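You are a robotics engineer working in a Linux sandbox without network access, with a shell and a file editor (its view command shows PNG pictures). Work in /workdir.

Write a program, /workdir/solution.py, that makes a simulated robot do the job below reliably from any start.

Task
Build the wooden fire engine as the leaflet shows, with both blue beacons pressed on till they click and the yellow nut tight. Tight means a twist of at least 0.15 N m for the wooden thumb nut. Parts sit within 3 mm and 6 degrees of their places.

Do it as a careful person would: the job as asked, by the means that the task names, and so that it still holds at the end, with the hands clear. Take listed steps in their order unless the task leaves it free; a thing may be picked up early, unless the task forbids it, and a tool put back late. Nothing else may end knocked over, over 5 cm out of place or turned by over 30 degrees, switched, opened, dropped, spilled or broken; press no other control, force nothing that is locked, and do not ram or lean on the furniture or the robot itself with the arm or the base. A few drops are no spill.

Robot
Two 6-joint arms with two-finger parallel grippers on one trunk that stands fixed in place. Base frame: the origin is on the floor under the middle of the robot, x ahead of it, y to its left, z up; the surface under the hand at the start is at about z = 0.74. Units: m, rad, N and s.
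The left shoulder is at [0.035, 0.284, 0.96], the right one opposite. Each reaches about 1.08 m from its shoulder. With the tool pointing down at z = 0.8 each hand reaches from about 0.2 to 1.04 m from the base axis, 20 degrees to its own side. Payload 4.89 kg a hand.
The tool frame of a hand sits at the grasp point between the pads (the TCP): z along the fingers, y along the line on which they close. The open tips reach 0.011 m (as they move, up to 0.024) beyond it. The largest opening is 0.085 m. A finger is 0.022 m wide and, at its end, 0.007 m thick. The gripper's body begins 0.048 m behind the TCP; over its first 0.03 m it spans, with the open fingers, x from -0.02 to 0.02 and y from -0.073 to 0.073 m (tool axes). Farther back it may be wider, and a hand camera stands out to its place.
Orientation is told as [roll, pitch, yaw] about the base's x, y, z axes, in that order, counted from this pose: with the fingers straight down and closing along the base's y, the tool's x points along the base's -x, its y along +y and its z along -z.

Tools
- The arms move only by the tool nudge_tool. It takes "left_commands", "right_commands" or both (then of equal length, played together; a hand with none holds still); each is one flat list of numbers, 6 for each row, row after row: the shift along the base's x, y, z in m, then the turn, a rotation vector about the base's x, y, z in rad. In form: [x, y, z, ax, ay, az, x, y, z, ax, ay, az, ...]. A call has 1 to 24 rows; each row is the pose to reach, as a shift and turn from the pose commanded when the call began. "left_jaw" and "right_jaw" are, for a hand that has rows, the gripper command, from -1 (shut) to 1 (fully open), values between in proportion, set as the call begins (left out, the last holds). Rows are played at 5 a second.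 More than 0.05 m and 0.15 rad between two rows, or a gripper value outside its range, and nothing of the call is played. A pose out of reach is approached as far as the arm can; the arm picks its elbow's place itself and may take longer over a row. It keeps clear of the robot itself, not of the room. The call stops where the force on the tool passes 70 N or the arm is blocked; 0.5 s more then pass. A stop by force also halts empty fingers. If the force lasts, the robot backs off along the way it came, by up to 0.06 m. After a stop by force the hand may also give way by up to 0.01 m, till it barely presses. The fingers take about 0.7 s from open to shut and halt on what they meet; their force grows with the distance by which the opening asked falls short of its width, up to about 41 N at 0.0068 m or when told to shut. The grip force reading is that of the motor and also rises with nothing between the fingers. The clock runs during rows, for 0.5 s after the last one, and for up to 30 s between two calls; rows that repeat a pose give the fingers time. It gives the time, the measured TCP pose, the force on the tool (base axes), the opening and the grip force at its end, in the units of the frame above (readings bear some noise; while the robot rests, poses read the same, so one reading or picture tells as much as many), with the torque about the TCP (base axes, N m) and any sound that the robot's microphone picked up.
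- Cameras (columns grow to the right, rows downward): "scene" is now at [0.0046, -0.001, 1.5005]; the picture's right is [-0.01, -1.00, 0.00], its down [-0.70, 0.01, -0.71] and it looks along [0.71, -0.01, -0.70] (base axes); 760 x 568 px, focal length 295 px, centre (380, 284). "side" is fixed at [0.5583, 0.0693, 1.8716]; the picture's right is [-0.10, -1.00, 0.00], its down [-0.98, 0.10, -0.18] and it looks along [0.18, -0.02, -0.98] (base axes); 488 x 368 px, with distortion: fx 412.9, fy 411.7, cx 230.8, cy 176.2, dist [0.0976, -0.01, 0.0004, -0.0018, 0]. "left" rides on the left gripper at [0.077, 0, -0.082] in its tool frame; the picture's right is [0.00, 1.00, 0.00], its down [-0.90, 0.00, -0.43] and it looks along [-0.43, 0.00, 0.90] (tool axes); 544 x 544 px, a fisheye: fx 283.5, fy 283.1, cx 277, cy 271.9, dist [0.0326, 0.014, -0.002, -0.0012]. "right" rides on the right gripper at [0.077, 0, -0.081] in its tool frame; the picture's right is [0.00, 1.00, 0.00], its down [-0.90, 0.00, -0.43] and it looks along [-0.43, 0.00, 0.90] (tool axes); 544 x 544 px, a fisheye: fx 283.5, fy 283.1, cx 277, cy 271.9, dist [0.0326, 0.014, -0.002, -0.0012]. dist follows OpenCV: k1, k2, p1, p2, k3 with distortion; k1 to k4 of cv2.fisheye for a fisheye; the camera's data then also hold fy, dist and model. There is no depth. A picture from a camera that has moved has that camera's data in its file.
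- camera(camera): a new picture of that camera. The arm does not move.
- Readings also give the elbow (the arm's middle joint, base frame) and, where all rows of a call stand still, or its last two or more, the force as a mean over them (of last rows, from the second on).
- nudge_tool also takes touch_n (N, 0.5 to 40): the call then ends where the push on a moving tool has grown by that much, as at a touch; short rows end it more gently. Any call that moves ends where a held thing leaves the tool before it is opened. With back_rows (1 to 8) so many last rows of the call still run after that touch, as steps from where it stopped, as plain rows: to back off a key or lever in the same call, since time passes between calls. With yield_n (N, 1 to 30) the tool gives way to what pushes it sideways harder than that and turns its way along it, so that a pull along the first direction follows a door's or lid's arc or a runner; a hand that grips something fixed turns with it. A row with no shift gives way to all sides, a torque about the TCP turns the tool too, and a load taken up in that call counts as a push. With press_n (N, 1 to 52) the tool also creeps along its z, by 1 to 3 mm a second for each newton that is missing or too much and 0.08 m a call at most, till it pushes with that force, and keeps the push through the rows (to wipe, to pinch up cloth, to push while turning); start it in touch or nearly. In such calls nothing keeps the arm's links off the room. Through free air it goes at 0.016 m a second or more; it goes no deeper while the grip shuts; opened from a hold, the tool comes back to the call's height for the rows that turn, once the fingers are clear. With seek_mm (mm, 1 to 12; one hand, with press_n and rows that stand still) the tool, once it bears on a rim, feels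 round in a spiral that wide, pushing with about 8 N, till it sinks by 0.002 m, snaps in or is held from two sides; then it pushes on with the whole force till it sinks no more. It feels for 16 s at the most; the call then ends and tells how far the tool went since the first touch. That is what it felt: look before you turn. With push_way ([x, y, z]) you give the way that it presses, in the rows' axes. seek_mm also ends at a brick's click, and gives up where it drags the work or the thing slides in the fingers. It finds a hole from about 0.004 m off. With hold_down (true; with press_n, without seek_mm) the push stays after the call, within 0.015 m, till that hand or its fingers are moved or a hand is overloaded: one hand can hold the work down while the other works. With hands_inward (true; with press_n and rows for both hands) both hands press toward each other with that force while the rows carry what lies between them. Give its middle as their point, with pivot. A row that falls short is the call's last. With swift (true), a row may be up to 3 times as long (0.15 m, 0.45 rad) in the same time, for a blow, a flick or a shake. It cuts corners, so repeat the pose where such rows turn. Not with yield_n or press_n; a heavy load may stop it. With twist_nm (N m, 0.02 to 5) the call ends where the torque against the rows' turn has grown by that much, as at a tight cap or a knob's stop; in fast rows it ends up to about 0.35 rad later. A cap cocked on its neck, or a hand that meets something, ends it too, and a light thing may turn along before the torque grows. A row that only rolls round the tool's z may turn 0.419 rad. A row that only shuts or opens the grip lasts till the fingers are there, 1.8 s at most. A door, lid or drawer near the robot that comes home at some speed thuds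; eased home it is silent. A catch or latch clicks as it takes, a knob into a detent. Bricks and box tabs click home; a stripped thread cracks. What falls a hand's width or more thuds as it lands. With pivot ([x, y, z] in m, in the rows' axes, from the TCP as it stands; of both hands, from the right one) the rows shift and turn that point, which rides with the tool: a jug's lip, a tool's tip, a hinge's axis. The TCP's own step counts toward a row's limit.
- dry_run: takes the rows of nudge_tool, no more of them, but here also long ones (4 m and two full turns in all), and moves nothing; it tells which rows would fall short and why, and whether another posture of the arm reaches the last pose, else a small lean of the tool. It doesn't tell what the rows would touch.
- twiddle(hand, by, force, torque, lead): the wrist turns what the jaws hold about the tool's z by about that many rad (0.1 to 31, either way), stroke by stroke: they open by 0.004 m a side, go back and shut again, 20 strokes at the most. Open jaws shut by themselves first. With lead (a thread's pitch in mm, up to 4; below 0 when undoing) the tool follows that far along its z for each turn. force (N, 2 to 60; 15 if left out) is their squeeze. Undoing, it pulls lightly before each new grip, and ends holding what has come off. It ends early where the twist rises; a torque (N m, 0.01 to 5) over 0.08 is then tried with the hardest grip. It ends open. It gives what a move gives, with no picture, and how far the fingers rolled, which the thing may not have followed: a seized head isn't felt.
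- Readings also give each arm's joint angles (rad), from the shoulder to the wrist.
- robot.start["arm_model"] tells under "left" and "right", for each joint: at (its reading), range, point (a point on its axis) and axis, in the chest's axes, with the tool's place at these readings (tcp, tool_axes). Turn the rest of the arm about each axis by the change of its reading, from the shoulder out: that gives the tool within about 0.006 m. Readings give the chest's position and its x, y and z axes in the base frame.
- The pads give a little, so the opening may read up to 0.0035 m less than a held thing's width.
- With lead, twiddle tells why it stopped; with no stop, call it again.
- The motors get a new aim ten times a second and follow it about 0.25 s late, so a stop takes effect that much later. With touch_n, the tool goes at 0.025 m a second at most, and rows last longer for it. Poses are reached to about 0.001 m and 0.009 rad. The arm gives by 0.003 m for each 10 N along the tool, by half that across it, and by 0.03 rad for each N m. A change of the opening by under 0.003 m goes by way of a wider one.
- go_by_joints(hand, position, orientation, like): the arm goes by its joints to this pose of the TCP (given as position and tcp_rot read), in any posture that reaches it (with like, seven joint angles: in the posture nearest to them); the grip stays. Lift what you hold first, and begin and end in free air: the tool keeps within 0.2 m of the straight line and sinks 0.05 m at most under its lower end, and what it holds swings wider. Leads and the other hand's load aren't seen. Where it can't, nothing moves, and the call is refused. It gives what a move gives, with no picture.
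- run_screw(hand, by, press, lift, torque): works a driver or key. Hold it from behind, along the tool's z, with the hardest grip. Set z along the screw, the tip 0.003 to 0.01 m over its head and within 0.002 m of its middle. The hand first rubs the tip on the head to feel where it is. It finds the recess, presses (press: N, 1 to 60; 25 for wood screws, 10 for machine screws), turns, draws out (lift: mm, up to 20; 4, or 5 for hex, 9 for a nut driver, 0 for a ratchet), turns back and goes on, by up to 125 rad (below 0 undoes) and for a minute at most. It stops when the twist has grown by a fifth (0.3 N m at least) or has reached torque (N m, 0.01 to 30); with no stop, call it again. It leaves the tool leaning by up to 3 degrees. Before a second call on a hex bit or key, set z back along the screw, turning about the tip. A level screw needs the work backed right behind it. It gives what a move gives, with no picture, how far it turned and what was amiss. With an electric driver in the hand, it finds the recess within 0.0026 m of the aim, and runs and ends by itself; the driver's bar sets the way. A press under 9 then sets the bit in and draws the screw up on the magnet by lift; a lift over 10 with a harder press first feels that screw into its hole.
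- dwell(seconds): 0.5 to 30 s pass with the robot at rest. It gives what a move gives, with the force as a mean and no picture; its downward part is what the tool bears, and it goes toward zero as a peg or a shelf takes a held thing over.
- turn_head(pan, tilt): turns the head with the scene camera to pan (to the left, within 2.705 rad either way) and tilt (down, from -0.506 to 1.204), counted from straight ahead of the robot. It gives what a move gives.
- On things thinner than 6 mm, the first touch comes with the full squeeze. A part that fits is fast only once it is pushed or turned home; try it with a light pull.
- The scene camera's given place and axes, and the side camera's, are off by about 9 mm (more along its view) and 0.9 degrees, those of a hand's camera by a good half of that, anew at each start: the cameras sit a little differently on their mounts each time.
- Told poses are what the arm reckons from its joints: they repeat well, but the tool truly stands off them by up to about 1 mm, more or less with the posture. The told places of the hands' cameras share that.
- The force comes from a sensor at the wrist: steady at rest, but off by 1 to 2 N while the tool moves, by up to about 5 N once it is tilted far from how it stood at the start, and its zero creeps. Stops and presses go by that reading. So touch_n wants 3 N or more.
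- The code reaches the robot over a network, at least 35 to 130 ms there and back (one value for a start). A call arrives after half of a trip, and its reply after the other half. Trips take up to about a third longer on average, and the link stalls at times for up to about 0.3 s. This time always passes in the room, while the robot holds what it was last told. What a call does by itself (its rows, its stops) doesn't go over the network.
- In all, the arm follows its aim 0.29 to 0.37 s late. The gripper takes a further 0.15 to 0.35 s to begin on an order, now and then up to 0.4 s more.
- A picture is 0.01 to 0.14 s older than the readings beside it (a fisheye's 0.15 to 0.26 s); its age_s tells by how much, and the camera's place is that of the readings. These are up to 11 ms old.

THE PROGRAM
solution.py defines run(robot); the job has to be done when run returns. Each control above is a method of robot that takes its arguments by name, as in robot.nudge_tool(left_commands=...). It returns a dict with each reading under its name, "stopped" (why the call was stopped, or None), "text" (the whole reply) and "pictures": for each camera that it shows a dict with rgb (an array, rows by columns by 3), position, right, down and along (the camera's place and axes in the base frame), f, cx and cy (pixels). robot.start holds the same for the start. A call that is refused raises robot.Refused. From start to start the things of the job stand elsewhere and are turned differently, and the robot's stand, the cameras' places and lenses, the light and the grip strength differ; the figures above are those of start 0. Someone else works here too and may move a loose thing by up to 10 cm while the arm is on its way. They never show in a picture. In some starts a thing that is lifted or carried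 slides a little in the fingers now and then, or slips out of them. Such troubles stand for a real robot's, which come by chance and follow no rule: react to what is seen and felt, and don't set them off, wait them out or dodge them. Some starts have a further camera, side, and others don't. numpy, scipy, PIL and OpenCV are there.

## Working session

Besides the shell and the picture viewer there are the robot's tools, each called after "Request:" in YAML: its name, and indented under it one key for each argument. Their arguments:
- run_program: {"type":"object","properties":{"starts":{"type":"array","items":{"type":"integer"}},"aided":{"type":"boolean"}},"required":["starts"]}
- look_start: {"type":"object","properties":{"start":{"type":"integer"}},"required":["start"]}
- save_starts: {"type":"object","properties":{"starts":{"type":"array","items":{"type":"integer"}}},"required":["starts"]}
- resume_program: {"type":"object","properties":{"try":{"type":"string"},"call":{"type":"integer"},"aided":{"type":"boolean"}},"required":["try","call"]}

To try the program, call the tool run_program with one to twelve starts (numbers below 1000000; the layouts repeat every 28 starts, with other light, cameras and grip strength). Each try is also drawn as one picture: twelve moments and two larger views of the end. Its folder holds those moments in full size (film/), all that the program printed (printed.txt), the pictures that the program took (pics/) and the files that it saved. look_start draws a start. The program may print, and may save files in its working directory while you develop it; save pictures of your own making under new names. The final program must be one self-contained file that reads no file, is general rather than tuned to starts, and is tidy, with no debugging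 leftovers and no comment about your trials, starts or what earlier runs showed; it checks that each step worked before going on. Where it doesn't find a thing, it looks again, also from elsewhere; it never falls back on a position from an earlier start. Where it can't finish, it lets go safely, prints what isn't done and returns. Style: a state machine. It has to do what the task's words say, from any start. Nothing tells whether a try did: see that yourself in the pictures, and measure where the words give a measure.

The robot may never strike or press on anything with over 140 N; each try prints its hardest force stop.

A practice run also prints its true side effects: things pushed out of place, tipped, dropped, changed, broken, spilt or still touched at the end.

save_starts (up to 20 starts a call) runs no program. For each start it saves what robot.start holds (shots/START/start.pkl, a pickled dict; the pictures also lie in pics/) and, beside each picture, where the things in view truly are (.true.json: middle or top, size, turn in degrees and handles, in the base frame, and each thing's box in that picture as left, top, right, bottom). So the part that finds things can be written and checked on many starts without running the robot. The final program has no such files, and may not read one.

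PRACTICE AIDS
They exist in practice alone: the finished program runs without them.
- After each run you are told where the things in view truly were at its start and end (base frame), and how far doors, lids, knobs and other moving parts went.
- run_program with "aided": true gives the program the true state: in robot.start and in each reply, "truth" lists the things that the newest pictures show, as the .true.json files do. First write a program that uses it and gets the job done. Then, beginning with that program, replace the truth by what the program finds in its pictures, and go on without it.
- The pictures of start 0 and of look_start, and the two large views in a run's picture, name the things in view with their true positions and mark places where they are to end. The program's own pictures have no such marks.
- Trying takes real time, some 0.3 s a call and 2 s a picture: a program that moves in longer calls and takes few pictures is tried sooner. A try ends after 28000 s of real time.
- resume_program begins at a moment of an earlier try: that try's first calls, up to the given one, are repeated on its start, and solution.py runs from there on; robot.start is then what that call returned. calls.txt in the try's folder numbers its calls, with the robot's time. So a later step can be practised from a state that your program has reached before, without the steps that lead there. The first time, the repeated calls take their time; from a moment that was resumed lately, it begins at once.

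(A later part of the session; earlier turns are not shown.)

```bash
cd /workdir && cat src/a_geometry.py
```

```text
"""Builds the wooden fire engine of the leaflet with two arms.

The hand cameras are calibrated on the spot, and 3-D models of the parts are fitted to the edges in their
pictures. A planner picks a hand and a grasp that reach both the part and its place without touching anything
else. A state machine (class Builder) takes the leaflet's steps in order and checks each by touch and by sight.
"""
import functools
import itertools
from collections import namedtuple

import cv2
import numpy as np
from scipy.linalg import block_diag
from scipy.spatial import cKDTree
from scipy.spatial.transform import Rotation

MM = 0.001
TABLE = 0.74
UP = np.array([0.0, 0.0, 1.0])
HANDS = ("left", "right")
SIDE = {"left": 1, "right": -1}
OTHER = {"left": "right", "right": "left"}


# ---------------------------------------------------------------------------------------------------- poses

def rotation(vector):
    return Rotation.from_rotvec(vector).as_matrix()


def rotvec(matrix):
    return Rotation.from_matrix(matrix).as_rotvec()


def spin(yaw):
    c, s = np.cos(yaw), np.sin(yaw)
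    return np.array([[c, -s, 0.0], [s, c, 0.0], [0.0, 0.0, 1.0]])


def unit(v):
    return v / (np.linalg.norm(v, axis=-1, keepdims=True) + 1e-12)


def wrap(angle, period=2 * np.pi):
    return (angle + period / 2) % period - period / 2


def ramp(value, low, high):
    return np.clip((value - low) / (high - low), 0, 1)


class Pose:
    """A rigid motion: the turn R, then the shift p."""

    def __init__(self, p=(0, 0, 0), R=None):
        self.p = np.array(p, float)
        self.R = np.eye(3) if R is None else R

    def __matmul__(self, other):
        return Pose(self.R @ other.p + self.p, self.R @ other.R)

    def __call__(self, points):
        return points @ self.R.T + self.p

    def inverse(self):
        return Pose(-self.R.T @ self.p, self.R.T)

    def shifted(self, shift):
        return Pose(self.p + shift, self.R)

    def raised(self, height):
        return self.shifted(UP * height)

    def nudged(self, step):
        """Shifted by step[:3] and turned about its own origin by step[3:]."""
        return Pose(self.p + step[:3], rotation(step[3:]) @ self.R)

    def step_to(self, other):
        return np.r_[other.p - self.p, rotvec(other.R @ self.R.T)]

    @property
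    def yaw(self):
        return np.arctan2(self.R[1, 0], self.R[0, 0])

    @property
    def tilt(self):
        return np.arccos(np.clip(self.R[2, 2], -1, 1))


# --------------------------------------------------------------------------------------------------- solids

class Solids:
    """A set of boxes and cylinders (round about their own z), for sight lines and clearances."""

    def __init__(self, centre=(), axes=(), half=(), is_round=()):
        self.centre = np.reshape(centre, (-1, 3))
        self.axes = np.reshape(axes, (-1, 3, 3))
        self.half = np.reshape(half, (-1, 3))
        self.is_round = np.array(is_round, bool)

    @staticmethod
    def box(low, high, axes=None, is_round=False):
        """One solid from its corners in mm, which count along the given axes."""
        low, high = np.minimum(low, high) * MM, np.maximum(low, high) * MM
        axes = np.eye(3) if axes is None else axes
        return Solids(axes @ (low + high) / 2, axes, (high - low) / 2, [is_round])

    @staticmethod
    def join(groups):
        groups = [Solids(), *groups]
        return Solids(*(np.concatenate([getattr(g, key) for g in groups])
                        for key in ("centre", "axes", "half", "is_round")))

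    def at(self, pose):
        return Solids(pose(self.centre), pose.R @ self.axes, self.half, self.is_round)

    def grown(self, margin):
        return Solids(self.centre, self.axes, self.half + margin, self.is_round)

    def some(self, keep):
        return Solids(self.centre[keep], self.axes[keep], self.half[keep], self.is_round[keep])

    def local(self, points):
        """The points in the axes of each solid, as (solid, axis, point)."""
        axes = self.axes.transpose(0, 2, 1)
        return axes @ points.T - axes @ self.centre[:, :, None]

    def distances(self, points):
        """Signed distances, as (solid, point)."""
        q = np.abs(self.local(points))
        q[self.is_round, 0] = np.hypot(q[self.is_round, 0], q[self.is_round, 1])
        q[self.is_round, 1] = 0
        q -= self.half[:, :, None]
        return np.sqrt((np.maximum(q, 0) ** 2).sum(1)) + np.minimum(q.max(1), 0)

    def bounds(self):
        """The lowest and the highest corner of a box along the frame's axes that holds them all."""
        spans = np.abs(self.axes * self.half[:, None])
        spans = np.where(self.is_round[:, None], np.hypot(spans[..., 0], spans[..., 1]) + spans[..., 2], spans.sum(2))
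        return (self.centre - spans).min(0), (self.centre + spans).max(0)

    def gap(self, points, enough):
        """The least distance to any of the points, or enough if it is more."""
        low, high = self.bounds()
        points = points[((points > low - enough) & (points < high + enough)).all(1)]
        return self.distances(points).min(initial=enough)

    def surface(self, spacing):
        """Points all over the solids' faces and edges."""
        points = []
        for centre, axes, half, is_round in zip(self.centre, self.axes, self.half, self.is_round):
            q = np.stack(np.meshgrid(*(np.linspace(-1, 1, int(2 * h / spacing) + 2) for h in half)), -1).reshape(-1, 3)
            q = q[np.abs(q).max(1) > 0.999]
            if is_round:
                q[:, :2] = unit(q[:, :2]) * np.abs(q[:, :2]).max(1, keepdims=True)
            points.append(centre + q * half @ axes.T)
        return np.vstack(points)

    def hide(self, points, eye):
        """Which of the points can't be seen from the eye."""
        if not len(points):
            return np.zeros(0, bool)
        middle = points.mean(0)
        line = eye - middle
        along = np.clip((self.centre - middle) @ line / (line @ line), 0, 1)
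        aside = np.linalg.norm(self.centre - middle - along[:, None] * line, axis=1)
        near = self.some(aside < np.linalg.norm(self.half, axis=1) + np.linalg.norm(points - middle, axis=1).max())
        origin = near.local(points)
        way = near.local(eye[None]) - origin + 1e-12
        half = near.half[:, :, None]
        one, two = (-half - origin) / way, (half - origin) / way
        enter, leave = np.minimum(one, two).max(1), np.maximum(one, two).min(1)
        r = near.is_round
        o, w = origin[r, :2], way[r, :2]
        a, b, c = (w * w).sum(1), (o * w).sum(1), (o * o).sum(1) - half[r, 0] ** 2
        root = np.sqrt(np.maximum(b * b - a * c, 0))
        enter[r], leave[r] = np.maximum(enter[r], (-b - root) / a), np.minimum(leave[r], (-b + root) / a)
        return (np.maximum(enter, 0) < np.minimum(leave, 1)).any(0)


def tip_reach(width):
    """How far the finger tips stand beyond the TCP at an opening; they swing on links."""
    return np.sqrt(0.05715 ** 2 - (width / 2 - 0.0054) ** 2) - 0.0325


@functools.lru_cache(maxsize=256)
def gripper_solids(width):
    """The gripper with its camera and wrist, in the tool frame."""
    h, tip = width / 2 / MM, tip_reach(width) / MM
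    solids = [Solids.box((-20, -42, -105), (20, 42, -54)),
              Solids.box((-39, -39, -200), (39, 39, -102), is_round=True),
              Solids.box((-57, -17, -130), (-30, 17, -85)),
              Solids.box((35, -8, -132), (70, 8, -104)),
              Solids.box((63, -15, -122), (102, 15, -85))]
    for s in (1, -1):
        solids += [Solids.box((-11, s * h, tip - 38), (11, s * (h + 7.5), tip)),
                   Solids.box((-7.5, s * (h + 7), tip - 42), (7.5, s * (h + 14), tip - 6)),
                   Solids.box((-19.5, s * (h + 1), tip - 56), (19.5, s * (h + 15), tip - 38)),
                   Solids.box((-19.5, s * (h / 2 + 3), -90), (19.5, s * (h + 12), tip - 54)),
                   Solids.box((-14, s * (h + 10), tip - 62), (14, s * (h + 33), tip - 44)),
                   Solids.box((-14, s * (h + 10), -100), (14, s * (63 + h / 4), tip - 62))]
    return Solids.join(solids)


# ---------------------------------------------------------------------------------------- models of the parts

SHARP, SMOOTH, HOLLOW = 0, 1, 2
COLOURS = ("red", "wood", "yellow", "blue", "white", "grey", "black")


class Shape:
    """A part's solids, edges and coloured skin. It is drawn in mm, from the middle of its underside.

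    turns: in how many ways it looks the same about its z (0: in any).
    """

    def __init__(self, name, size, turns):
        self.name, self.size, self.turns = name, np.array(size) * MM, turns
        self.solids = Solids()
        self.edges = np.zeros((0, 14))  # point, tangent, the two faces' normals, kind, feature
        self.limbs = np.zeros((0, 9))   # point on the axis, axis, radius, slope, feature
        self.skin = np.zeros((0, 7))    # point, normal, colour
        self.spacing = 3.0 if max(size) > 100 else 2.5 if max(size) > 62 else 1.8
        self.features = itertools.count()

    def _stations(self, length, spacing):
        count = max(1, int(round(length / spacing)))
        return ((np.arange(count) + 0.5) / count)[:, None]

    def add(self, table, points, *columns):
        rows = np.hstack([points * MM] + [np.broadcast_to(c, (len(points), np.shape(c)[-1])) for c in columns])
        setattr(self, table, np.vstack([getattr(self, table), rows]))

    def line(self, a, b, one, two):
        points = a + (b - a) * self._stations(np.linalg.norm(b - a), self.spacing)
        self.add("edges", points, unit(b - a), one, two, [SHARP, next(self.features)])

    def prism(self, corners, z0, z1, colour):
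        corners = np.c_[corners, np.zeros(len(corners))]
        paint = [COLOURS.index(colour)]
        low, span = corners.min(0), np.ptp(corners, axis=0)
        face = np.array([low + span * (u, v, 0) for u in self._stations(span[0], 2 * self.spacing)[:, 0]
                         for v in self._stations(span[1], 2 * self.spacing)[:, 0]])
        for a, b, c in zip(corners, np.roll(corners, -1, 0), np.roll(corners, -2, 0)):
            out = unit(np.cross(b - a, UP))
            self.line(a + UP * z1, b + UP * z1, out, UP)
            self.line(a + UP * z0, b + UP * z0, out, -UP)
            self.line(b + UP * z0, b + UP * z1, out, unit(np.cross(c - b, UP)))
            face = face[(face - a) @ out < -1]
            for z in z0 + (z1 - z0) * self._stations(z1 - z0, 8):
                self.add("skin", a + UP * z + (b - a) * self._stations(np.linalg.norm(b - a), 8), out, paint)
        self.add("skin", face + UP * z1, UP, paint)
        self.add("skin", face + UP * z0, -UP, paint)
        return self

    def block(self, low, high, colour):
        self.solids = Solids.join([self.solids, Solids.box(low, high)])
        corners = [(low[0], low[1]), (high[0], low[1]), (high[0], high[1]), (low[0], high[1])]
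        return self.prism(corners, low[2], high[2], colour)

    def slab(self, colour):
        x, y, z = self.size / MM
        return self.block((-x / 2, -y / 2, 0), (x / 2, y / 2, z), colour)

    def _ring(self, radius, spacing, axes):
        angle = 2 * np.pi * self._stations(max(2 * np.pi * radius, 12 * spacing), spacing)
        return np.cos(angle) * axes[:, 0] + np.sin(angle) * axes[:, 1]

    def _rims(self, profile, origin, axes):
        """The circles at the corners of a profile of (radius, height) that has the wood on its left."""
        axis = axes[:, 2]
        for before, (r, z), after in zip(profile, profile[1:], profile[2:]):
            a, b = unit(np.subtract((r, z), before)), unit(np.subtract(after, (r, z)))
            kind = HOLLOW if a[0] * b[1] < a[1] * b[0] else SMOOTH if a @ b > 0.3 else SHARP
            if kind == HOLLOW and a @ b > 0.3:
                continue
            out = self._ring(r, 0.7 * self.spacing, axes)
            self.add("edges", origin + r * out + z * axis, np.cross(axis, out),
                      a[1] * out - a[0] * axis, b[1] * out - b[0] * axis, [kind, next(self.features)])

    def turned(self, profile, colours, origin=(0, 0, 0), axes=np.eye(3)):
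        """A turned piece, from its profile of (radius, height), bottom to top, with one colour a stretch."""
        origin, axis = np.array(origin, float), axes[:, 2]
        self._rims(profile, origin, axes)
        for (r0, z0), (r1, z1), colour in zip(profile, profile[1:], itertools.cycle(colours.split())):
            length = np.hypot(r1 - r0, z1 - z0)
            if z1 > z0:
                t = self._stations(length, self.spacing)
                self.add("limbs", origin + (z0 + t * (z1 - z0)) * axis, axis, (r0 + t * (r1 - r0)) * MM,
                          [(r1 - r0) / (z1 - z0), next(self.features)])
                r, foot = min(r0, r1), origin @ axes
                self.solids = Solids.join([self.solids, Solids.box(foot + (-r, -r, z0), foot + (r, r, z1), axes, True)])
            for t in self._stations(length, 2 * self.spacing)[:, 0] if length > 2 and colour != "-" else ():
                r, z = r0 + t * (r1 - r0), z0 + t * (z1 - z0)
                out = self._ring(r, 2 * self.spacing, axes)
                self.add("skin", origin + r * out + z * axis, ((z1 - z0) * out - (r1 - r0) * axis) / length,
                          [COLOURS.index(colour)])
        return self

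    def drilled(self, places, radius=4.5, top=None):
        """Holes right through; with top, a recess in the face at that height."""
        z = self.size[2] / MM if top is None else top
        profile = [(radius + 1, z), (radius, z), (radius, 0), (radius + 1, 0)]
        for x, y in places:
            self._rims(profile if top is None else profile[:3], np.array([x, y, 0.0]), np.eye(3))
            self.skin = self.skin[np.hypot(*(self.skin[:, :2] / MM - (x, y)).T) > radius + 1]
        return self

    def cloud(self):
        return self.solids.surface(0.007 if self.size.prod() < 0.002 or self is CHASSIS else 0.012)

    def outline(self, eye):
        """Points, tangents and feature numbers of the edges that show from the eye, all in the part's frame."""
        e = self.edges
        sight = unit(eye - e[:, :3])
        one, two = (sight * e[:, 6:9]).sum(1) > 0, (sight * e[:, 9:12]).sum(1) > 0
        e = e[np.select([e[:, 12] == SHARP, e[:, 12] == SMOOTH], [one | two, one ^ two], one & two)]
        points, tangents, features = [e[:, :3]], [e[:, 3:6]], [e[:, 13]]
        centre, axis, radius, slope = self.limbs[:, :3], self.limbs[:, 3:6], self.limbs[:, 6:7], self.limbs[:, 7:8]
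        height = ((eye - centre) * axis).sum(1, keepdims=True)
        across = eye - centre - height * axis
        cos = (radius + slope * height) / (np.linalg.norm(across, axis=1, keepdims=True) + 1e-9)
        shows = np.abs(cos[:, 0]) < 0.98
        for s in (1, -1) if shows.any() else ():
            out = cos * unit(across) + s * np.sqrt(np.maximum(1 - cos ** 2, 0)) * np.cross(axis, unit(across))
            points.append((centre + radius * out)[shows])
            tangents.append(unit(axis + slope * out)[shows])
            features.append(self.limbs[shows, 8])
        points, tangents, features = np.vstack(points), np.vstack(tangents), np.concatenate(features)
        seen = ~self.solids.grown(-0.2 * MM).hide(points, eye)
        return points[seen], tangents[seen], features[seen]


BED = 36.0  # the top of the chassis board over the table, mm
CAB_X, POST_X, SCREW_X, REEL_X, STAND_X = -92.0, -46.5, 57.6, 96.0, 131.0


def chassis_shape():
    shape = Shape("chassis", (307, 94, 121), 1)
    shape.block((-150, -28, 16), (150, 28, BED), "wood").drilled([(STAND_X, 0)], 11.55, BED)
    shape.block((-157, -30, 18), (-150, 30, 32), "black")
    for x, y, top in ((CAB_X, 16, 121), (CAB_X, -16, 121), (POST_X, 0, 108), (-10.5, 0, 58), (21.6, 0, 58),
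                      (SCREW_X, 0, 119), (REEL_X, 0, 66)):
        shape.turned([(5, BED), (3.75, BED), (3.75, top - 1.5), (2.5, top), (0, top)], "wood", (x, y, 0))
    for x, s in itertools.product((-110, 87), (1, -1)):
        shape.turned([(12, -5.7), (20, -5.7), (21.5, -4), (21.5, 4), (20, 5.7), (12, 5.7)], "black", (x, s * 38, 22),
                     rotation([-s * np.pi / 2, 0, 0]))
    return shape


def ladder_shape():
    shape = Shape("ladder", (142, 38, 12), 2)
    for s in (1, -1):
        shape.block((-71, 16 * s - 3, 0), (71, 16 * s + 3, 12), "wood")
        shape.block((52 * s - 10, -13, 0), (52 * s + 10, 13, 12), "wood")
    for x in (-28, -14, 0, 14, 28):
        shape.turned([(2, -13), (2, 13)], "wood", (x, 0, 6), rotation([np.pi / 2, 0, 0]))
    x, y = np.abs(shape.edges[:, :2].T) / MM
    shape.edges = shape.edges[(np.abs(y - 13) > 0.1) | (np.abs(x - 52) > 10.1)]
    return shape.drilled([(-52, 0), (52, 0)])


def nut_shape():
    shape = Shape("nut", (28, 32.3, 16), 6)
    shape.solids = Solids.join(Solids.box((-14, -8.08, 0), (14, 8.08, 16), spin(k * np.pi / 3)) for k in range(3))
    corners = [spin((k + 0.5) * np.pi / 3)[:2, 0] * 16.17 for k in range(6)]
    return shape.prism(corners, 0, 16, "yellow").drilled([(0, 0)], 4)


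def leaflet_shape():
    """The card leans back on its stand. It is drawn from the middle of its lower edge."""
    shape = Shape("leaflet", (190, 420, 258), 1)
    axes = rotation([0, np.radians(30), 0])
    shape.solids = Solids.join([Solids.box((0, -210, 0), (4, 210, 300), axes), Solids.box((0, -210, 0), (192, 210, 4))])
    front, across, rise = -axes[:, 0], axes[:, 1], axes[:, 2]
    shape.line(-210 * across, 210 * across, front, -rise)
    for s in (1, -1):
        shape.line(210 * s * across, 210 * s * across + 180 * rise, front, s * across)
    shape.add("skin", np.outer(np.linspace(-200, 200, 20), across) + 4 * rise, front, [COLOURS.index("white")])
    return shape


LEAFLET = leaflet_shape()
CARTON = Shape("carton", (150, 200, 100), 2).slab("wood")
CHASSIS = chassis_shape()
CAB = Shape("cab block", (72, 56, 26), 1).slab("red").drilled([(20, 16), (20, -16)]).drilled([(-16, 0)], 11.6)
WALL = Shape("cab wall", (32, 56, 38), 2).slab("white").drilled([(0, 16), (0, -16)])
ROOF = Shape("cab roof", (68, 56, 11), 1).slab("red").drilled([(11, 16), (11, -16)])
TANK = Shape("water tank", (66, 56, 36), 2).slab("red").drilled([(18, 0), (-18, 0)])
LOCKER = Shape("locker", (66, 56, 36), 2).slab("grey").drilled([(18, 0), (-18, 0)])
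DECK = Shape("deck board", (134, 56, 10), 2).slab("wood").drilled([(52, 0), (-52, 0)])
REST = Shape("ladder rest", (22, 44, 14), 2).slab("white").drilled([(0, 0)])
RING = Shape("turntable ring", (38, 38, 14), 0).turned([(0, 0), (19, 0), (19, 14), (0, 14)], "black").drilled([(0, 0)])
LADDER = ladder_shape()
NUT = nut_shape()
REEL = Shape("hose reel", (34, 34, 26), 0).turned(
    [(0, 0), (17, 0), (17, 3), (15, 3), (15, 23), (17, 23), (17, 26), (0, 26)], "red red - - - red red").drilled([(0, 0)])
BEACON = Shape("beacon", (18, 18, 21), 0).turned([(0, 0), (8.6, 0), (8.6, 17), (4, 21), (0, 21)], "blue")
FIGURE = Shape("firefighter", (22, 22, 61), 0).turned(
    [(0, 0), (10.5, 0), (10.5, 33), (7, 38), (9, 42), (9, 51), (11, 51), (8.5, 55), (7.5, 58), (4, 61), (0, 61)],
    "black black black - wood - yellow yellow yellow yellow")
STOCK = (CAB, WALL, ROOF, TANK, LOCKER, DECK, REST, RING, LADDER, NUT, REEL, BEACON, BEACON, FIGURE, FIGURE)


class Thing:
    """A part and where it is believed to be."""

    def __init__(self, shape, pose):
        self.shape, self.pose = shape, pose

    @property
    def solids(self):
        return self.shape.solids.at(self.pose)

    @property
    def middle(self):
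        return self.pose(UP * self.shape.size[2] / 2)


def solids_of(things):
    return Solids.join(thing.solids for thing in things)
```

```bash
cd /workdir && cat src/b_vision.py src/c_search.py
```

```text
# --------------------------------------------------------------------------------------------------- vision

Trace = namedtuple("Trace", "points pixels normals gain features")


class View:
    """A picture of a hand camera. mounts holds, for each hand, how its camera truly sits against the told place."""

    def __init__(self, picture, hand, tool, width, mounts):
        self.hand, self.tool, self.mounts = hand, tool, mounts
        self.told = Pose(picture["position"],
                         rotation(rotvec(np.c_[picture["right"], picture["down"], picture["along"]])))
        self.focal = np.array([picture["f"], picture["fy"]])
        self.centre = np.array([picture["cx"], picture["cy"]])
        self.dist = picture["dist"]
        self.rgb = np.ascontiguousarray(picture["rgb"])
        solids = gripper_solids(width)
        self.fingers = solids.some(solids.centre[:, 2] > -0.1).at(tool)
        self.slack = Pose()

    @property
    def camera(self):
        return self.told @ self.mounts[self.hand] @ self.slack

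    def project(self, points):
        camera = self.camera
        q = (points - camera.p) @ camera.R
        r = np.hypot(q[..., 0], q[..., 1]) + 1e-12
        angle = np.minimum(np.arctan2(r, q[..., 2]), 1.5)
        a2, k = angle * angle, self.dist
        scale = angle * (1 + a2 * (k[0] + a2 * (k[1] + a2 * (k[2] + a2 * k[3])))) / r
        return q[..., :2] * scale[..., None] * self.focal + self.centre

    def covers(self, pixels, border=6):
        rows, columns = self.rgb.shape[:2]
        u, v = pixels[..., 0], pixels[..., 1]
        in_lens = np.linalg.norm((pixels - self.centre) / self.focal, axis=-1) < 1.08
        return in_lens & (u > border) & (v > border) & (u < columns - border) & (v < rows - border)

    def blockers(self, things, margin=1.5 * MM):
        return Solids.join([self.fingers, solids_of(things)]).grown(margin)

    def trace(self, thing, blockers):
        """The thing's visible edge points; gain tells the pixels along the normal for each metre of shift."""
        eye = self.camera.p
        points, tangents, features = thing.shape.outline(thing.pose.inverse()(eye))
        points, tangents = thing.pose(points), tangents @ thing.pose.R.T
        keep = self.covers(self.project(points)) & (np.abs((unit(eye - points) * tangents).sum(1)) < 0.97)
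        keep[keep] = ~blockers.hide(points[keep], eye)
        points, tangents, features = points[keep], tangents[keep], features[keep]
        pixels, flow = self.flow(points)
        along = unit(np.einsum("nk,nkp->np", tangents, flow))
        normals = np.c_[-along[:, 1], along[:, 0]]
        return Trace(points, pixels, normals, np.einsum("nkp,np->nk", flow, normals), features)

    def flow(self, points):
        """The points' pixels, and how these move with the points."""
        pixels = self.project(points)
        return pixels, (self.project(points[:, None] + 1e-5 * np.eye(3)) - pixels[:, None]) / 1e-5

    def edge_peaks(self, trace, reach):
        """The picture's edges along each normal of a trace: their offsets (pixels) and their merits (0 to 1)."""
        steps = np.arange(-reach - 1, reach + 1.01, 0.5)
        tangents = np.c_[trace.normals[:, 1], -trace.normals[:, 0]]
        line = trace.pixels[:, None] + steps[:, None] * trace.normals[:, None]
        left, middle, right = (sample(smoothed(self), line + s * tangents[:, None], cv2.INTER_CUBIC)
                               for s in (-1.2, 0, 1.2))
        mean = (left + middle + right) / 3
        slope = np.linalg.norm(mean[:, 2:] - mean[:, :-2], axis=2)
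        before, here, after = slope[:, :-2], slope[:, 1:-1], slope[:, 2:]
        sideways = np.linalg.norm(right - left, axis=2)[:, 2:-2] / 2.4
        floor = 3.0 + 0.025 * mean[:, 2:-2].mean(2)
        merit = here ** 2 / (here ** 2 + 4 * sideways ** 2 + floor ** 2)
        merit *= (here > before) & (here >= after) & (merit > 0.15)
        merit *= np.sqrt(here / (cv2.dilate(here, np.ones((1, 13), np.uint8)) + 1e-6))
        offset = steps[2:-2] + np.clip(0.25 * (after - before) / np.maximum(2 * here - before - after, 1e-6), -0.3, 0.3)
        best = np.argsort(-merit, axis=1)[:, :4]
        return np.take_along_axis(offset, best, 1), np.take_along_axis(merit, best, 1)


def sample(image, pixels, how=cv2.INTER_LINEAR):
    """The image's values at pixels given as (row, column, 2)."""
    return cv2.remap(image, np.ascontiguousarray(pixels, np.float32), None, how, borderMode=cv2.BORDER_REPLICATE)


def smoothed(view):
    return cv2.GaussianBlur(view.rgb.astype(np.float32), (0, 0), 0.7)


def edge_field(image, blur):
    """Two channels that tell the way (as a doubled angle) and the clearness of the edge at each pixel."""
    gx, gy = (cv2.Sobel(image, cv2.CV_32F, k, 1 - k, scale=0.125) for k in (1, 0))
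    total = np.ones((1, 3), np.float32)
    xx, yy, xy = (cv2.GaussianBlur(cv2.transform(m, total), (0, 0), 0.7) for m in (gx * gx, gy * gy, gx * gy))
    energy = xx + yy
    norm = np.maximum(energy, cv2.GaussianBlur(energy, (0, 0), 1.5)) + (2.0 + 0.007 * cv2.transform(image, total)) ** 2
    return cv2.GaussianBlur(cv2.merge([(xx - yy) / norm, 2 * xy / norm]), (0, 0), blur)


def view_edges(view):
    return edge_field(smoothed(view), 1.0)


def doubled(normals):
    return np.c_[normals[:, 0] ** 2 - normals[:, 1] ** 2, 2 * normals[:, 0] * normals[:, 1]]


def slide(views, thing, others, span, step, turns=(0.0,), ways=np.eye(3)[:2], axis=UP):
    """The best pose on a grid of shifts along two ways and of turns about an axis, and its score."""
    grid = np.arange(-round(span / step), round(span / step) + 1) * step
    shifts = np.array(list(itertools.product(grid, grid))) @ ways
    blockers = [view.blockers(others) for view in views]
    best = (-1.0, thing.pose)
    for turn in turns:
        R = rotation(axis * turn)
        trial = Thing(thing.shape, Pose(thing.middle + R @ (thing.pose.p - thing.middle), R @ thing.pose.R))
        score, count = np.zeros(len(shifts)), 20
        for view, blocker in zip(views, blockers):
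            trace = view.trace(trial, blocker)
            if len(trace.points):
                some = slice(None, None, 1 + len(trace.points) // 150)
                field = sample(view_edges(view), view.project(trace.points[some] + shifts[:, None]))
                score += (field * doubled(trace.normals[some])).sum((1, 2))
                count += field.shape[1]
        if score.max() / count > best[0]:
            best = (score.max() / count, trial.pose.shifted(shifts[score.argmax()]))
    return best


def crowding(trace):
    """A low weight for the edge points that have another edge so close by that the two blur into one."""
    weight = np.ones(len(trace.points))
    i, j = cKDTree(trace.pixels).query_pairs(5.0, output_type="ndarray").T
    gap = np.abs(((trace.pixels[i] - trace.pixels[j]) * trace.normals[i]).sum(1))
    close = ((trace.features[i] != trace.features[j]) & (gap > 0.4) & (gap < 3.0)
             & (np.abs((trace.normals[i] * trace.normals[j]).sum(1)) > 0.9))
    weight[i[close]] = weight[j[close]] = 0.15
    return weight


def lever(trace, origin):
    """How the edge points move along their normals when their body shifts, or turns about the origin."""
    return np.c_[trace.gain, np.cross(trace.points - origin, trace.gain)]


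def match(offsets, merits, expected, blur):
    """For each edge point, where its edge lies in the picture and how sure that is."""
    weights = merits * np.exp(-0.5 * ((offsets - expected[:, None]) / blur) ** 2)
    total = weights.sum(1)
    return (weights * offsets).sum(1) / (total + 1e-9), total / (total + 0.25)


def stiffness(shift_mm, turn_deg, axes=np.eye(3)):
    """A prior on a pose, from its spreads along and about the given axes."""
    both = np.kron(np.eye(2), axes)
    spread = np.r_[np.ones(3) * shift_mm * MM, np.radians(np.ones(3) * turn_deg)]
    return both @ np.diag(spread ** -2.0) @ both.T


ON_TABLE = stiffness((20, 20, 0.3), (0.1, 0.1, 20))


def fit(views, thing, others, prior=ON_TABLE, reaches=(4, 2.5), anchor=None):
    """Moves the thing so that its edges fall on those in the pictures."""
    anchor = anchor or thing.pose
    blockers = [view.blockers(others) for view in views]
    for reach in reaches:
        rows = []
        for view, blocker in zip(views, blockers):
            trace = view.trace(thing, blocker)
            if len(trace.points) > 3:
                rows.append((lever(trace, thing.pose.p), *view.edge_peaks(trace, reach), crowding(trace)))
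        if not rows:
            return
        J, offsets, merits, trust = (np.concatenate(column) for column in zip(*rows))
        step, pull = np.zeros(6), prior @ thing.pose.step_to(anchor)
        for blur in np.geomspace(reach / 2, 0.6, 6):
            target, weight = match(offsets, merits, J @ step, blur)
            weighted = J.T * weight * trust
            step = np.linalg.solve(weighted @ J + prior, weighted @ target + pull)
        thing.pose = thing.pose.nudged(step)


def adjust(views, things, reaches):
    """Fits the things, the cameras' mounts and the arm's small error at each picture all together."""
    mounts = views[0].mounts
    keys = [*HANDS, *views, *things]
    slots = {key: np.arange(6) + 6 * k for k, key in enumerate(keys)}
    anchors = [thing.pose for thing in things]
    for reach in reaches:
        priors = [(stiffness(6, 1), mounts[hand].step_to(Pose())) for hand in HANDS]
        priors += [(stiffness(0.25, 0.04), view.slack.step_to(Pose())) for view in views]
        priors += [(ON_TABLE, thing.pose.step_to(anchor)) for thing, anchor in zip(things, anchors)]
        rows = []
        for view, thing in itertools.product(views, things):
            if np.linalg.norm(thing.pose.p - view.camera.p) > 0.5:
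                continue
            trace = view.trace(thing, view.blockers([t for t in things if t is not thing], 2.5 * MM))
            if len(trace.points) > 10:
                seen = -lever(trace, view.camera.p) @ np.kron(np.eye(2), view.camera.R)
                rows.append((np.r_[slots[view.hand], slots[view], slots[thing]],
                             np.c_[seen, seen, lever(trace, thing.pose.p)], *view.edge_peaks(trace, reach),
                             crowding(trace)))
        step = np.zeros(6 * len(keys))
        for blur in np.geomspace(reach / 2, 0.6, 5):
            A = block_diag(*(prior for prior, _ in priors))
            b = np.concatenate([prior @ way for prior, way in priors])
            for slot, J, offsets, merits, trust in rows:
                target, weight = match(offsets, merits, J @ step[slot], blur)
                weighted = J.T * weight * trust
                A[np.ix_(slot, slot)] += weighted @ J
                b[slot] += weighted @ target
            step = np.linalg.solve(A, b)
        for hand in HANDS:
            mounts[hand] = mounts[hand] @ Pose().nudged(step[slots[hand]])
        for view in views:
            view.slack = view.slack @ Pose().nudged(step[slots[view]])
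        for thing in things:
            thing.pose = thing.pose.nudged(step[slots[thing]])


def calibrate(views, chassis):
    """Finds the cameras' mounts from where each picture shows the roughly known chassis."""
    mounts = views[0].mounts
    rows = []
    for view in views:
        if len(view.trace(chassis, view.blockers([])).points) < 200:
            continue
        score, pose = slide([view], chassis, [], 0.024, 0.002, np.radians([-4, -2, 0, 2, 4]))
        seen = Thing(CHASSIS, pose)
        fit([view], seen, [], stiffness(6, (0.7, 0.7, 3)), (6, 4, 2.5))
        trace = view.trace(seen, view.blockers([]))
        if score > 0.2 and len(trace.points) > 100:
            J = np.zeros((len(trace.points), 18))
            k = 6 * HANDS.index(view.hand)
            J[:, k:k + 6] = -lever(trace, view.camera.p) @ np.kron(np.eye(2), view.camera.R)
            J[:, 12:] = lever(trace, seen.pose.p)
            rows.append((J, J[:, 12:] @ chassis.pose.step_to(seen.pose)))
    weights, step = np.ones(len(rows)), np.zeros(18)
    for _ in range(12 if rows else 0):
        A = block_diag(stiffness(3, 0.3), stiffness(3, 0.3), 100 * ON_TABLE)
        step = np.linalg.solve(A + sum(w * J.T @ J for w, (J, _) in zip(weights, rows)),
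                               sum(w * J.T @ d for w, (J, d) in zip(weights, rows)))
        weights = np.array([1 / (1 + np.mean((J @ step - d) ** 2)) for J, d in rows])
    for k, hand in enumerate(HANDS):
        mounts[hand] = mounts[hand] @ Pose().nudged(step[6 * k:6 * k + 6])
    chassis.pose = chassis.pose.nudged(step[12:] * (1, 1, 0, 0, 0, 1))
    adjust(views, [chassis], (4, 2.5))


# ------------------------------------------------------------------------------------------- finding things

WORK_AREA = np.array([[0.48, -0.78], [1.30, 0.78]])


def level_grid(area, cell, z):
    x, y = np.meshgrid(np.arange(*area[:, 0], cell), np.arange(*area[:, 1], cell), indexing="ij")
    return np.stack([x, y, np.full_like(x, z)], -1)


def colour_maps(view):
    """For each of COLOURS, how well each pixel fits it. The table serves as the grey card."""
    rgb = smoothed(view)
    floor = level_grid(np.array([[0.62, -0.5], [1.02, 0.5]]), 0.01, TABLE).reshape(-1, 3)
    floor = floor[view.covers(view.project(floor))]
    floor = floor[~view.blockers([], 3 * MM).hide(floor, view.camera.p)]
    floor = floor[np.argsort(np.linalg.norm(floor - view.camera.p, axis=1))[:1500]]
    card = sample(rgb, view.project(floor)[None])[0] if len(floor) > 50 else rgb[100:300:8, 100:450:8].reshape(-1, 3)
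    tint = np.median((card + 1) / (card.mean(1, keepdims=True) + 1), 0)
    r, g, b = cv2.split(np.log(rgb / tint + 10))
    light = rgb.mean(2) / (np.percentile(card.mean(1), 60) + 1)
    warm, golden = r - g, g - b
    red = ramp(warm - golden, 0.12, 0.3) * ramp(warm, 0.1, 0.2)
    yellow = ramp(golden - warm, 0.25, 0.4)
    wood = ramp(golden, 0.08, 0.16) * (1 - red) * (1 - yellow)
    blue = ramp(-warm - golden, 0.18, 0.35)
    plain = (1 - red) * (1 - ramp(golden, 0.1, 0.2))
    maps = (red, wood, yellow, blue, plain * (1 - blue) * ramp(light, 0.6, 1.1),
            plain * (1 - blue) * ramp(light, 0.2, 0.4), plain * ramp(light, 0.85, 0.55))
    return [(255 * m).astype(np.uint8) for m in maps]


def nearest_views(views, thing, count=4):
    """The views that show the thing best."""
    probes = thing.pose(thing.shape.edges[::15, :3])

    def merit(view):
        shown = view.covers(view.project(probes)) & ~view.blockers([]).hide(probes, view.camera.p)
        return shown.mean() / np.linalg.norm(view.camera.p - thing.middle)
    return sorted(views, key=merit, reverse=True)[:count]


def agreement(views, thing, others):
    """The shares of the thing's edges and of its colours that the pictures bear out."""
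    edges, colours = [np.zeros(10)], [np.full(2, 0.5)]
    shape, pose = thing.shape, thing.pose
    points, normals = pose(shape.skin[:, :3]), shape.skin[:, 3:6] @ pose.R.T
    paints = shape.skin[:, 6].astype(int)
    paints[(paints == COLOURS.index("white")) & (normals[:, 2] < 0.5)] = COLOURS.index("grey")
    for view in views:
        blockers, eye = view.blockers(others), view.camera.p
        trace = view.trace(thing, blockers)
        if len(trace.points):
            offsets, merits = view.edge_peaks(trace, 2.5)
            found = (ramp(merits, 0.1, 0.5) * np.exp(-0.5 * (offsets / 1.1) ** 2)).max(1)
            edges.append(found[(crowding(trace) > 0.5) | (np.arange(len(found)) % 4 == 0)])
        pixels = view.project(points)
        shown = view.covers(pixels) & ((unit(eye - points) * normals).sum(1) > 0.3)
        shown[shown] = ~Solids.join([blockers, thing.solids.grown(-0.3 * MM)]).hide(points[shown], eye)
        for paint in np.unique(paints[shown]):
            colours.append(sample(colour_maps(view)[paint], pixels[None, shown & (paints == paint)])[0] / 255)
    return np.concatenate(edges).mean(), np.concatenate(colours).mean()


def rate(views, thing, others):
    """How sure it is, from 0 to 1, that the thing is where it is believed to be."""
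    edges, colours = agreement(views, thing, others)
    return edges * ramp(colours, 0.2, 0.85)


def open_pixels(view, things):
    """A mask of the pixels that show neither the gripper nor any of the things."""
    rows, columns = view.rgb.shape[:2]
    mask = view.covers(np.stack(np.meshgrid(np.arange(columns), np.arange(rows)), -1)).astype(np.uint8)
    solids = Solids.join([view.fingers.grown(3 * MM), solids_of(things).grown(2 * MM)])
    lattice = np.array(list(itertools.product((-1, 0, 1), repeat=3)))
    for centre, axes, half in zip(solids.centre, solids.axes, solids.half):
        cuts = np.ceil(half / 0.03).astype(int)
        for piece in itertools.product(*(np.arange(1 - n, n, 2) for n in cuts)):
            pixels = view.project(centre + (lattice + piece) * half / cuts @ axes.T)
            cv2.fillConvexPoly(mask, cv2.convexHull(pixels.round().astype(np.int32)), 0)
    return mask.astype(np.float32)


class Plan:
    """Maps of level planes over the table, merged from several views. What lies at a plane's height comes out
    sharp in its map; all else is smeared."""

    def __init__(self, views, known, area=WORK_AREA, cell=2 * MM):
        self.views, self.area, self.cell = views, area, cell
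        self.masks = [open_pixels(view, known) for view in views]
        self.levels = {}

    def level(self, height):
        """The edge field and the colour maps at a height over the table."""
        key = int(round(height / 0.005))
        if key not in self.levels:
            grid = level_grid(self.area, self.cell, TABLE + key * 0.005)
            merged = np.zeros(grid.shape[:2] + (2 + len(COLOURS),), np.float32)
            total = np.full(grid.shape[:2], 0.03, np.float32)
            for view, mask in zip(self.views, self.masks):
                eye = view.camera.p
                low, high = ((eye[:2] + [[-0.42], [0.42]] - self.area[0]) / self.cell).astype(int).clip(0)
                part = np.s_[low[0]:high[0], low[1]:high[1]]
                if min(grid[part].shape[:2]) < 4:
                    continue
                pixels = view.project(grid[part]).astype(np.float32)
                steep = unit(eye - grid[part])[..., 2].astype(np.float32)
                weight = cv2.erode(sample(mask, pixels), None) * ramp(steep, 0.5, 1.0) ** 2
                layers = [sample(m, pixels) / np.float32(255) for m in colour_maps(view)]
                merged[part] += weight[..., None] * np.dstack([edge_field(sample(smoothed(view), pixels), 0.6), *layers])
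                total[part] += weight
            self.levels[key] = merged / total[..., None]
        return self.levels[key][..., :2], self.levels[key][..., 2:]

    def candidates(self, shape, rest, count):
        """The likeliest poses of a shape that lies on the table in a given way, from its outline seen from above."""
        points, tangents, _ = shape.outline(rest.inverse()(UP * 0.6))
        points, tangents = rest(points), tangents @ rest.R.T
        height = np.median(points[:, 2])
        level = np.abs(points[:, 2] - height) < 0.012
        skin = shape.skin[shape.skin[:, 3:6] @ rest.R[2] > 0.3]
        edges, colours = self.level(height)
        edges = cv2.split(np.ascontiguousarray(edges))
        spread = rest(skin[:, :3])[:, :2].std(0).mean()
        colour = cv2.GaussianBlur(colours[..., np.bincount(skin[:, 6].astype(int)).argmax()].copy(), (0, 0),
                                  0.7 * spread / self.cell)
        radius = np.linalg.norm(points[:, :2], axis=1).max()
        reach = int(radius / self.cell) + 2
        turns = shape.turns if abs(rest.R[2, 2]) > 0.9 else 1
        period = 2 * np.pi / max(turns, 1)
        yaws = np.linspace(0, period, int(period * radius / (2 * self.cell)) + 1 if turns else 1, endpoint=False)
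        best, best_yaw = np.zeros_like(colour), np.zeros_like(colour)
        for yaw in yaws:
            cells = ((points[level] @ spin(yaw).T)[:, :2] / self.cell).round().astype(int) + reach
            kernel = np.zeros((2 * reach + 1, 2 * reach + 1, 2), np.float32)
            np.add.at(kernel, tuple(cells.T), doubled((tangents[level] @ spin(yaw).T)[:, :2] * (1, -1)) / len(cells))
            score = sum(cv2.filter2D(e, -1, k) for e, k in zip(edges, cv2.split(kernel)))
            best_yaw[score > best] = yaw
            best = np.maximum(best, score)
        best *= ramp(colour, 0.1, 0.5)
        poses = []
        while len(poses) < count and best.max() > 0.04:
            i, j = np.unravel_index(best.argmax(), best.shape)
            poses.append(Pose([*(self.area[0] + np.array([i, j]) * self.cell), TABLE], spin(best_yaw[i, j])) @ rest)
            cv2.circle(best, (int(j), int(i)), int(max(0.012, radius / 3 - 0.02) / self.cell), 0, -1)
        return poses

    def bare_table(self):
        """For each cell, the distance to the nearest place that doesn't look like plain table."""
        plain = self.level(0)[1][..., COLOURS.index("grey")] > 0.6
        return cv2.distanceTransform(np.pad(plain, 1).astype(np.uint8), cv2.DIST_L2, 5)[1:-1, 1:-1] * self.cell


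def about_turn(thing):
    """The thing's pose after half a turn on the spot."""
    middle = thing.middle
    return Pose(middle, spin(np.pi)) @ Pose(-middle) @ thing.pose


def overlap(one, two):
    if np.linalg.norm(one.middle - two.middle) > (np.linalg.norm(one.shape.size) + np.linalg.norm(two.shape.size)) / 2:
        return False
    return any(a.solids.distances(np.vstack([b.pose(b.shape.skin[:, :3]), b.solids.centre])).min() < -2.5 * MM
               for a, b in ((one, two), (two, one)))


def find_large(plan, shape, tries):
    """A large thing, to within a centimetre or so even where the views aren't calibrated yet."""
    best = (0.2, None)
    for pose in plan.candidates(shape, Pose(), tries):
        for trial in (Thing(shape, pose), Thing(shape, about_turn(Thing(shape, pose)))):
            fits = [slide([view], trial, [], 0.026, 0.002, np.radians([-4, -2, 0, 2, 4]))
                    for view in nearest_views(plan.views, trial, 2)]
            score = np.mean([score for score, _ in fits])
            if score > best[0]:
                best = (score, Thing(shape, fits[0][1]))
    find_large.score = best[0]  # DEV
    return best[1]


SURE = 0.42  # the least rating at which a thing counts as seen


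def find_parts(views, wanted, known, area=WORK_AREA, rests=lambda shape: [Pose()]):
    """As many of the wanted shapes as the views show beside the known things."""
    plan = Plan(views, known, area)
    trials = []
    for shape in dict.fromkeys(wanted):
        for rest in rests(shape):
            for pose in plan.candidates(shape, rest, 4 + wanted.count(shape)):
                one_way = shape.turns == 1 or abs(rest.R[2, 2]) < 0.9
                for start in (pose, about_turn(Thing(shape, pose)))[:1 + one_way]:
                    thing = Thing(shape, start)
                    near = nearest_views(views, thing)
                    fit(near, thing, known)
                    trials.append((rate(near, thing, known), thing))
    found, wanted = [], list(wanted)
    for rating, thing in sorted(trials, key=lambda trial: -trial[0]):
        thing.rating = rating  # DEV
        if rating > SURE and thing.shape in wanted and not any(overlap(thing, other) for other in known + found):
            wanted.remove(thing.shape)
            found.append(thing)
    find_parts.trials = trials  # DEV
    return found
```

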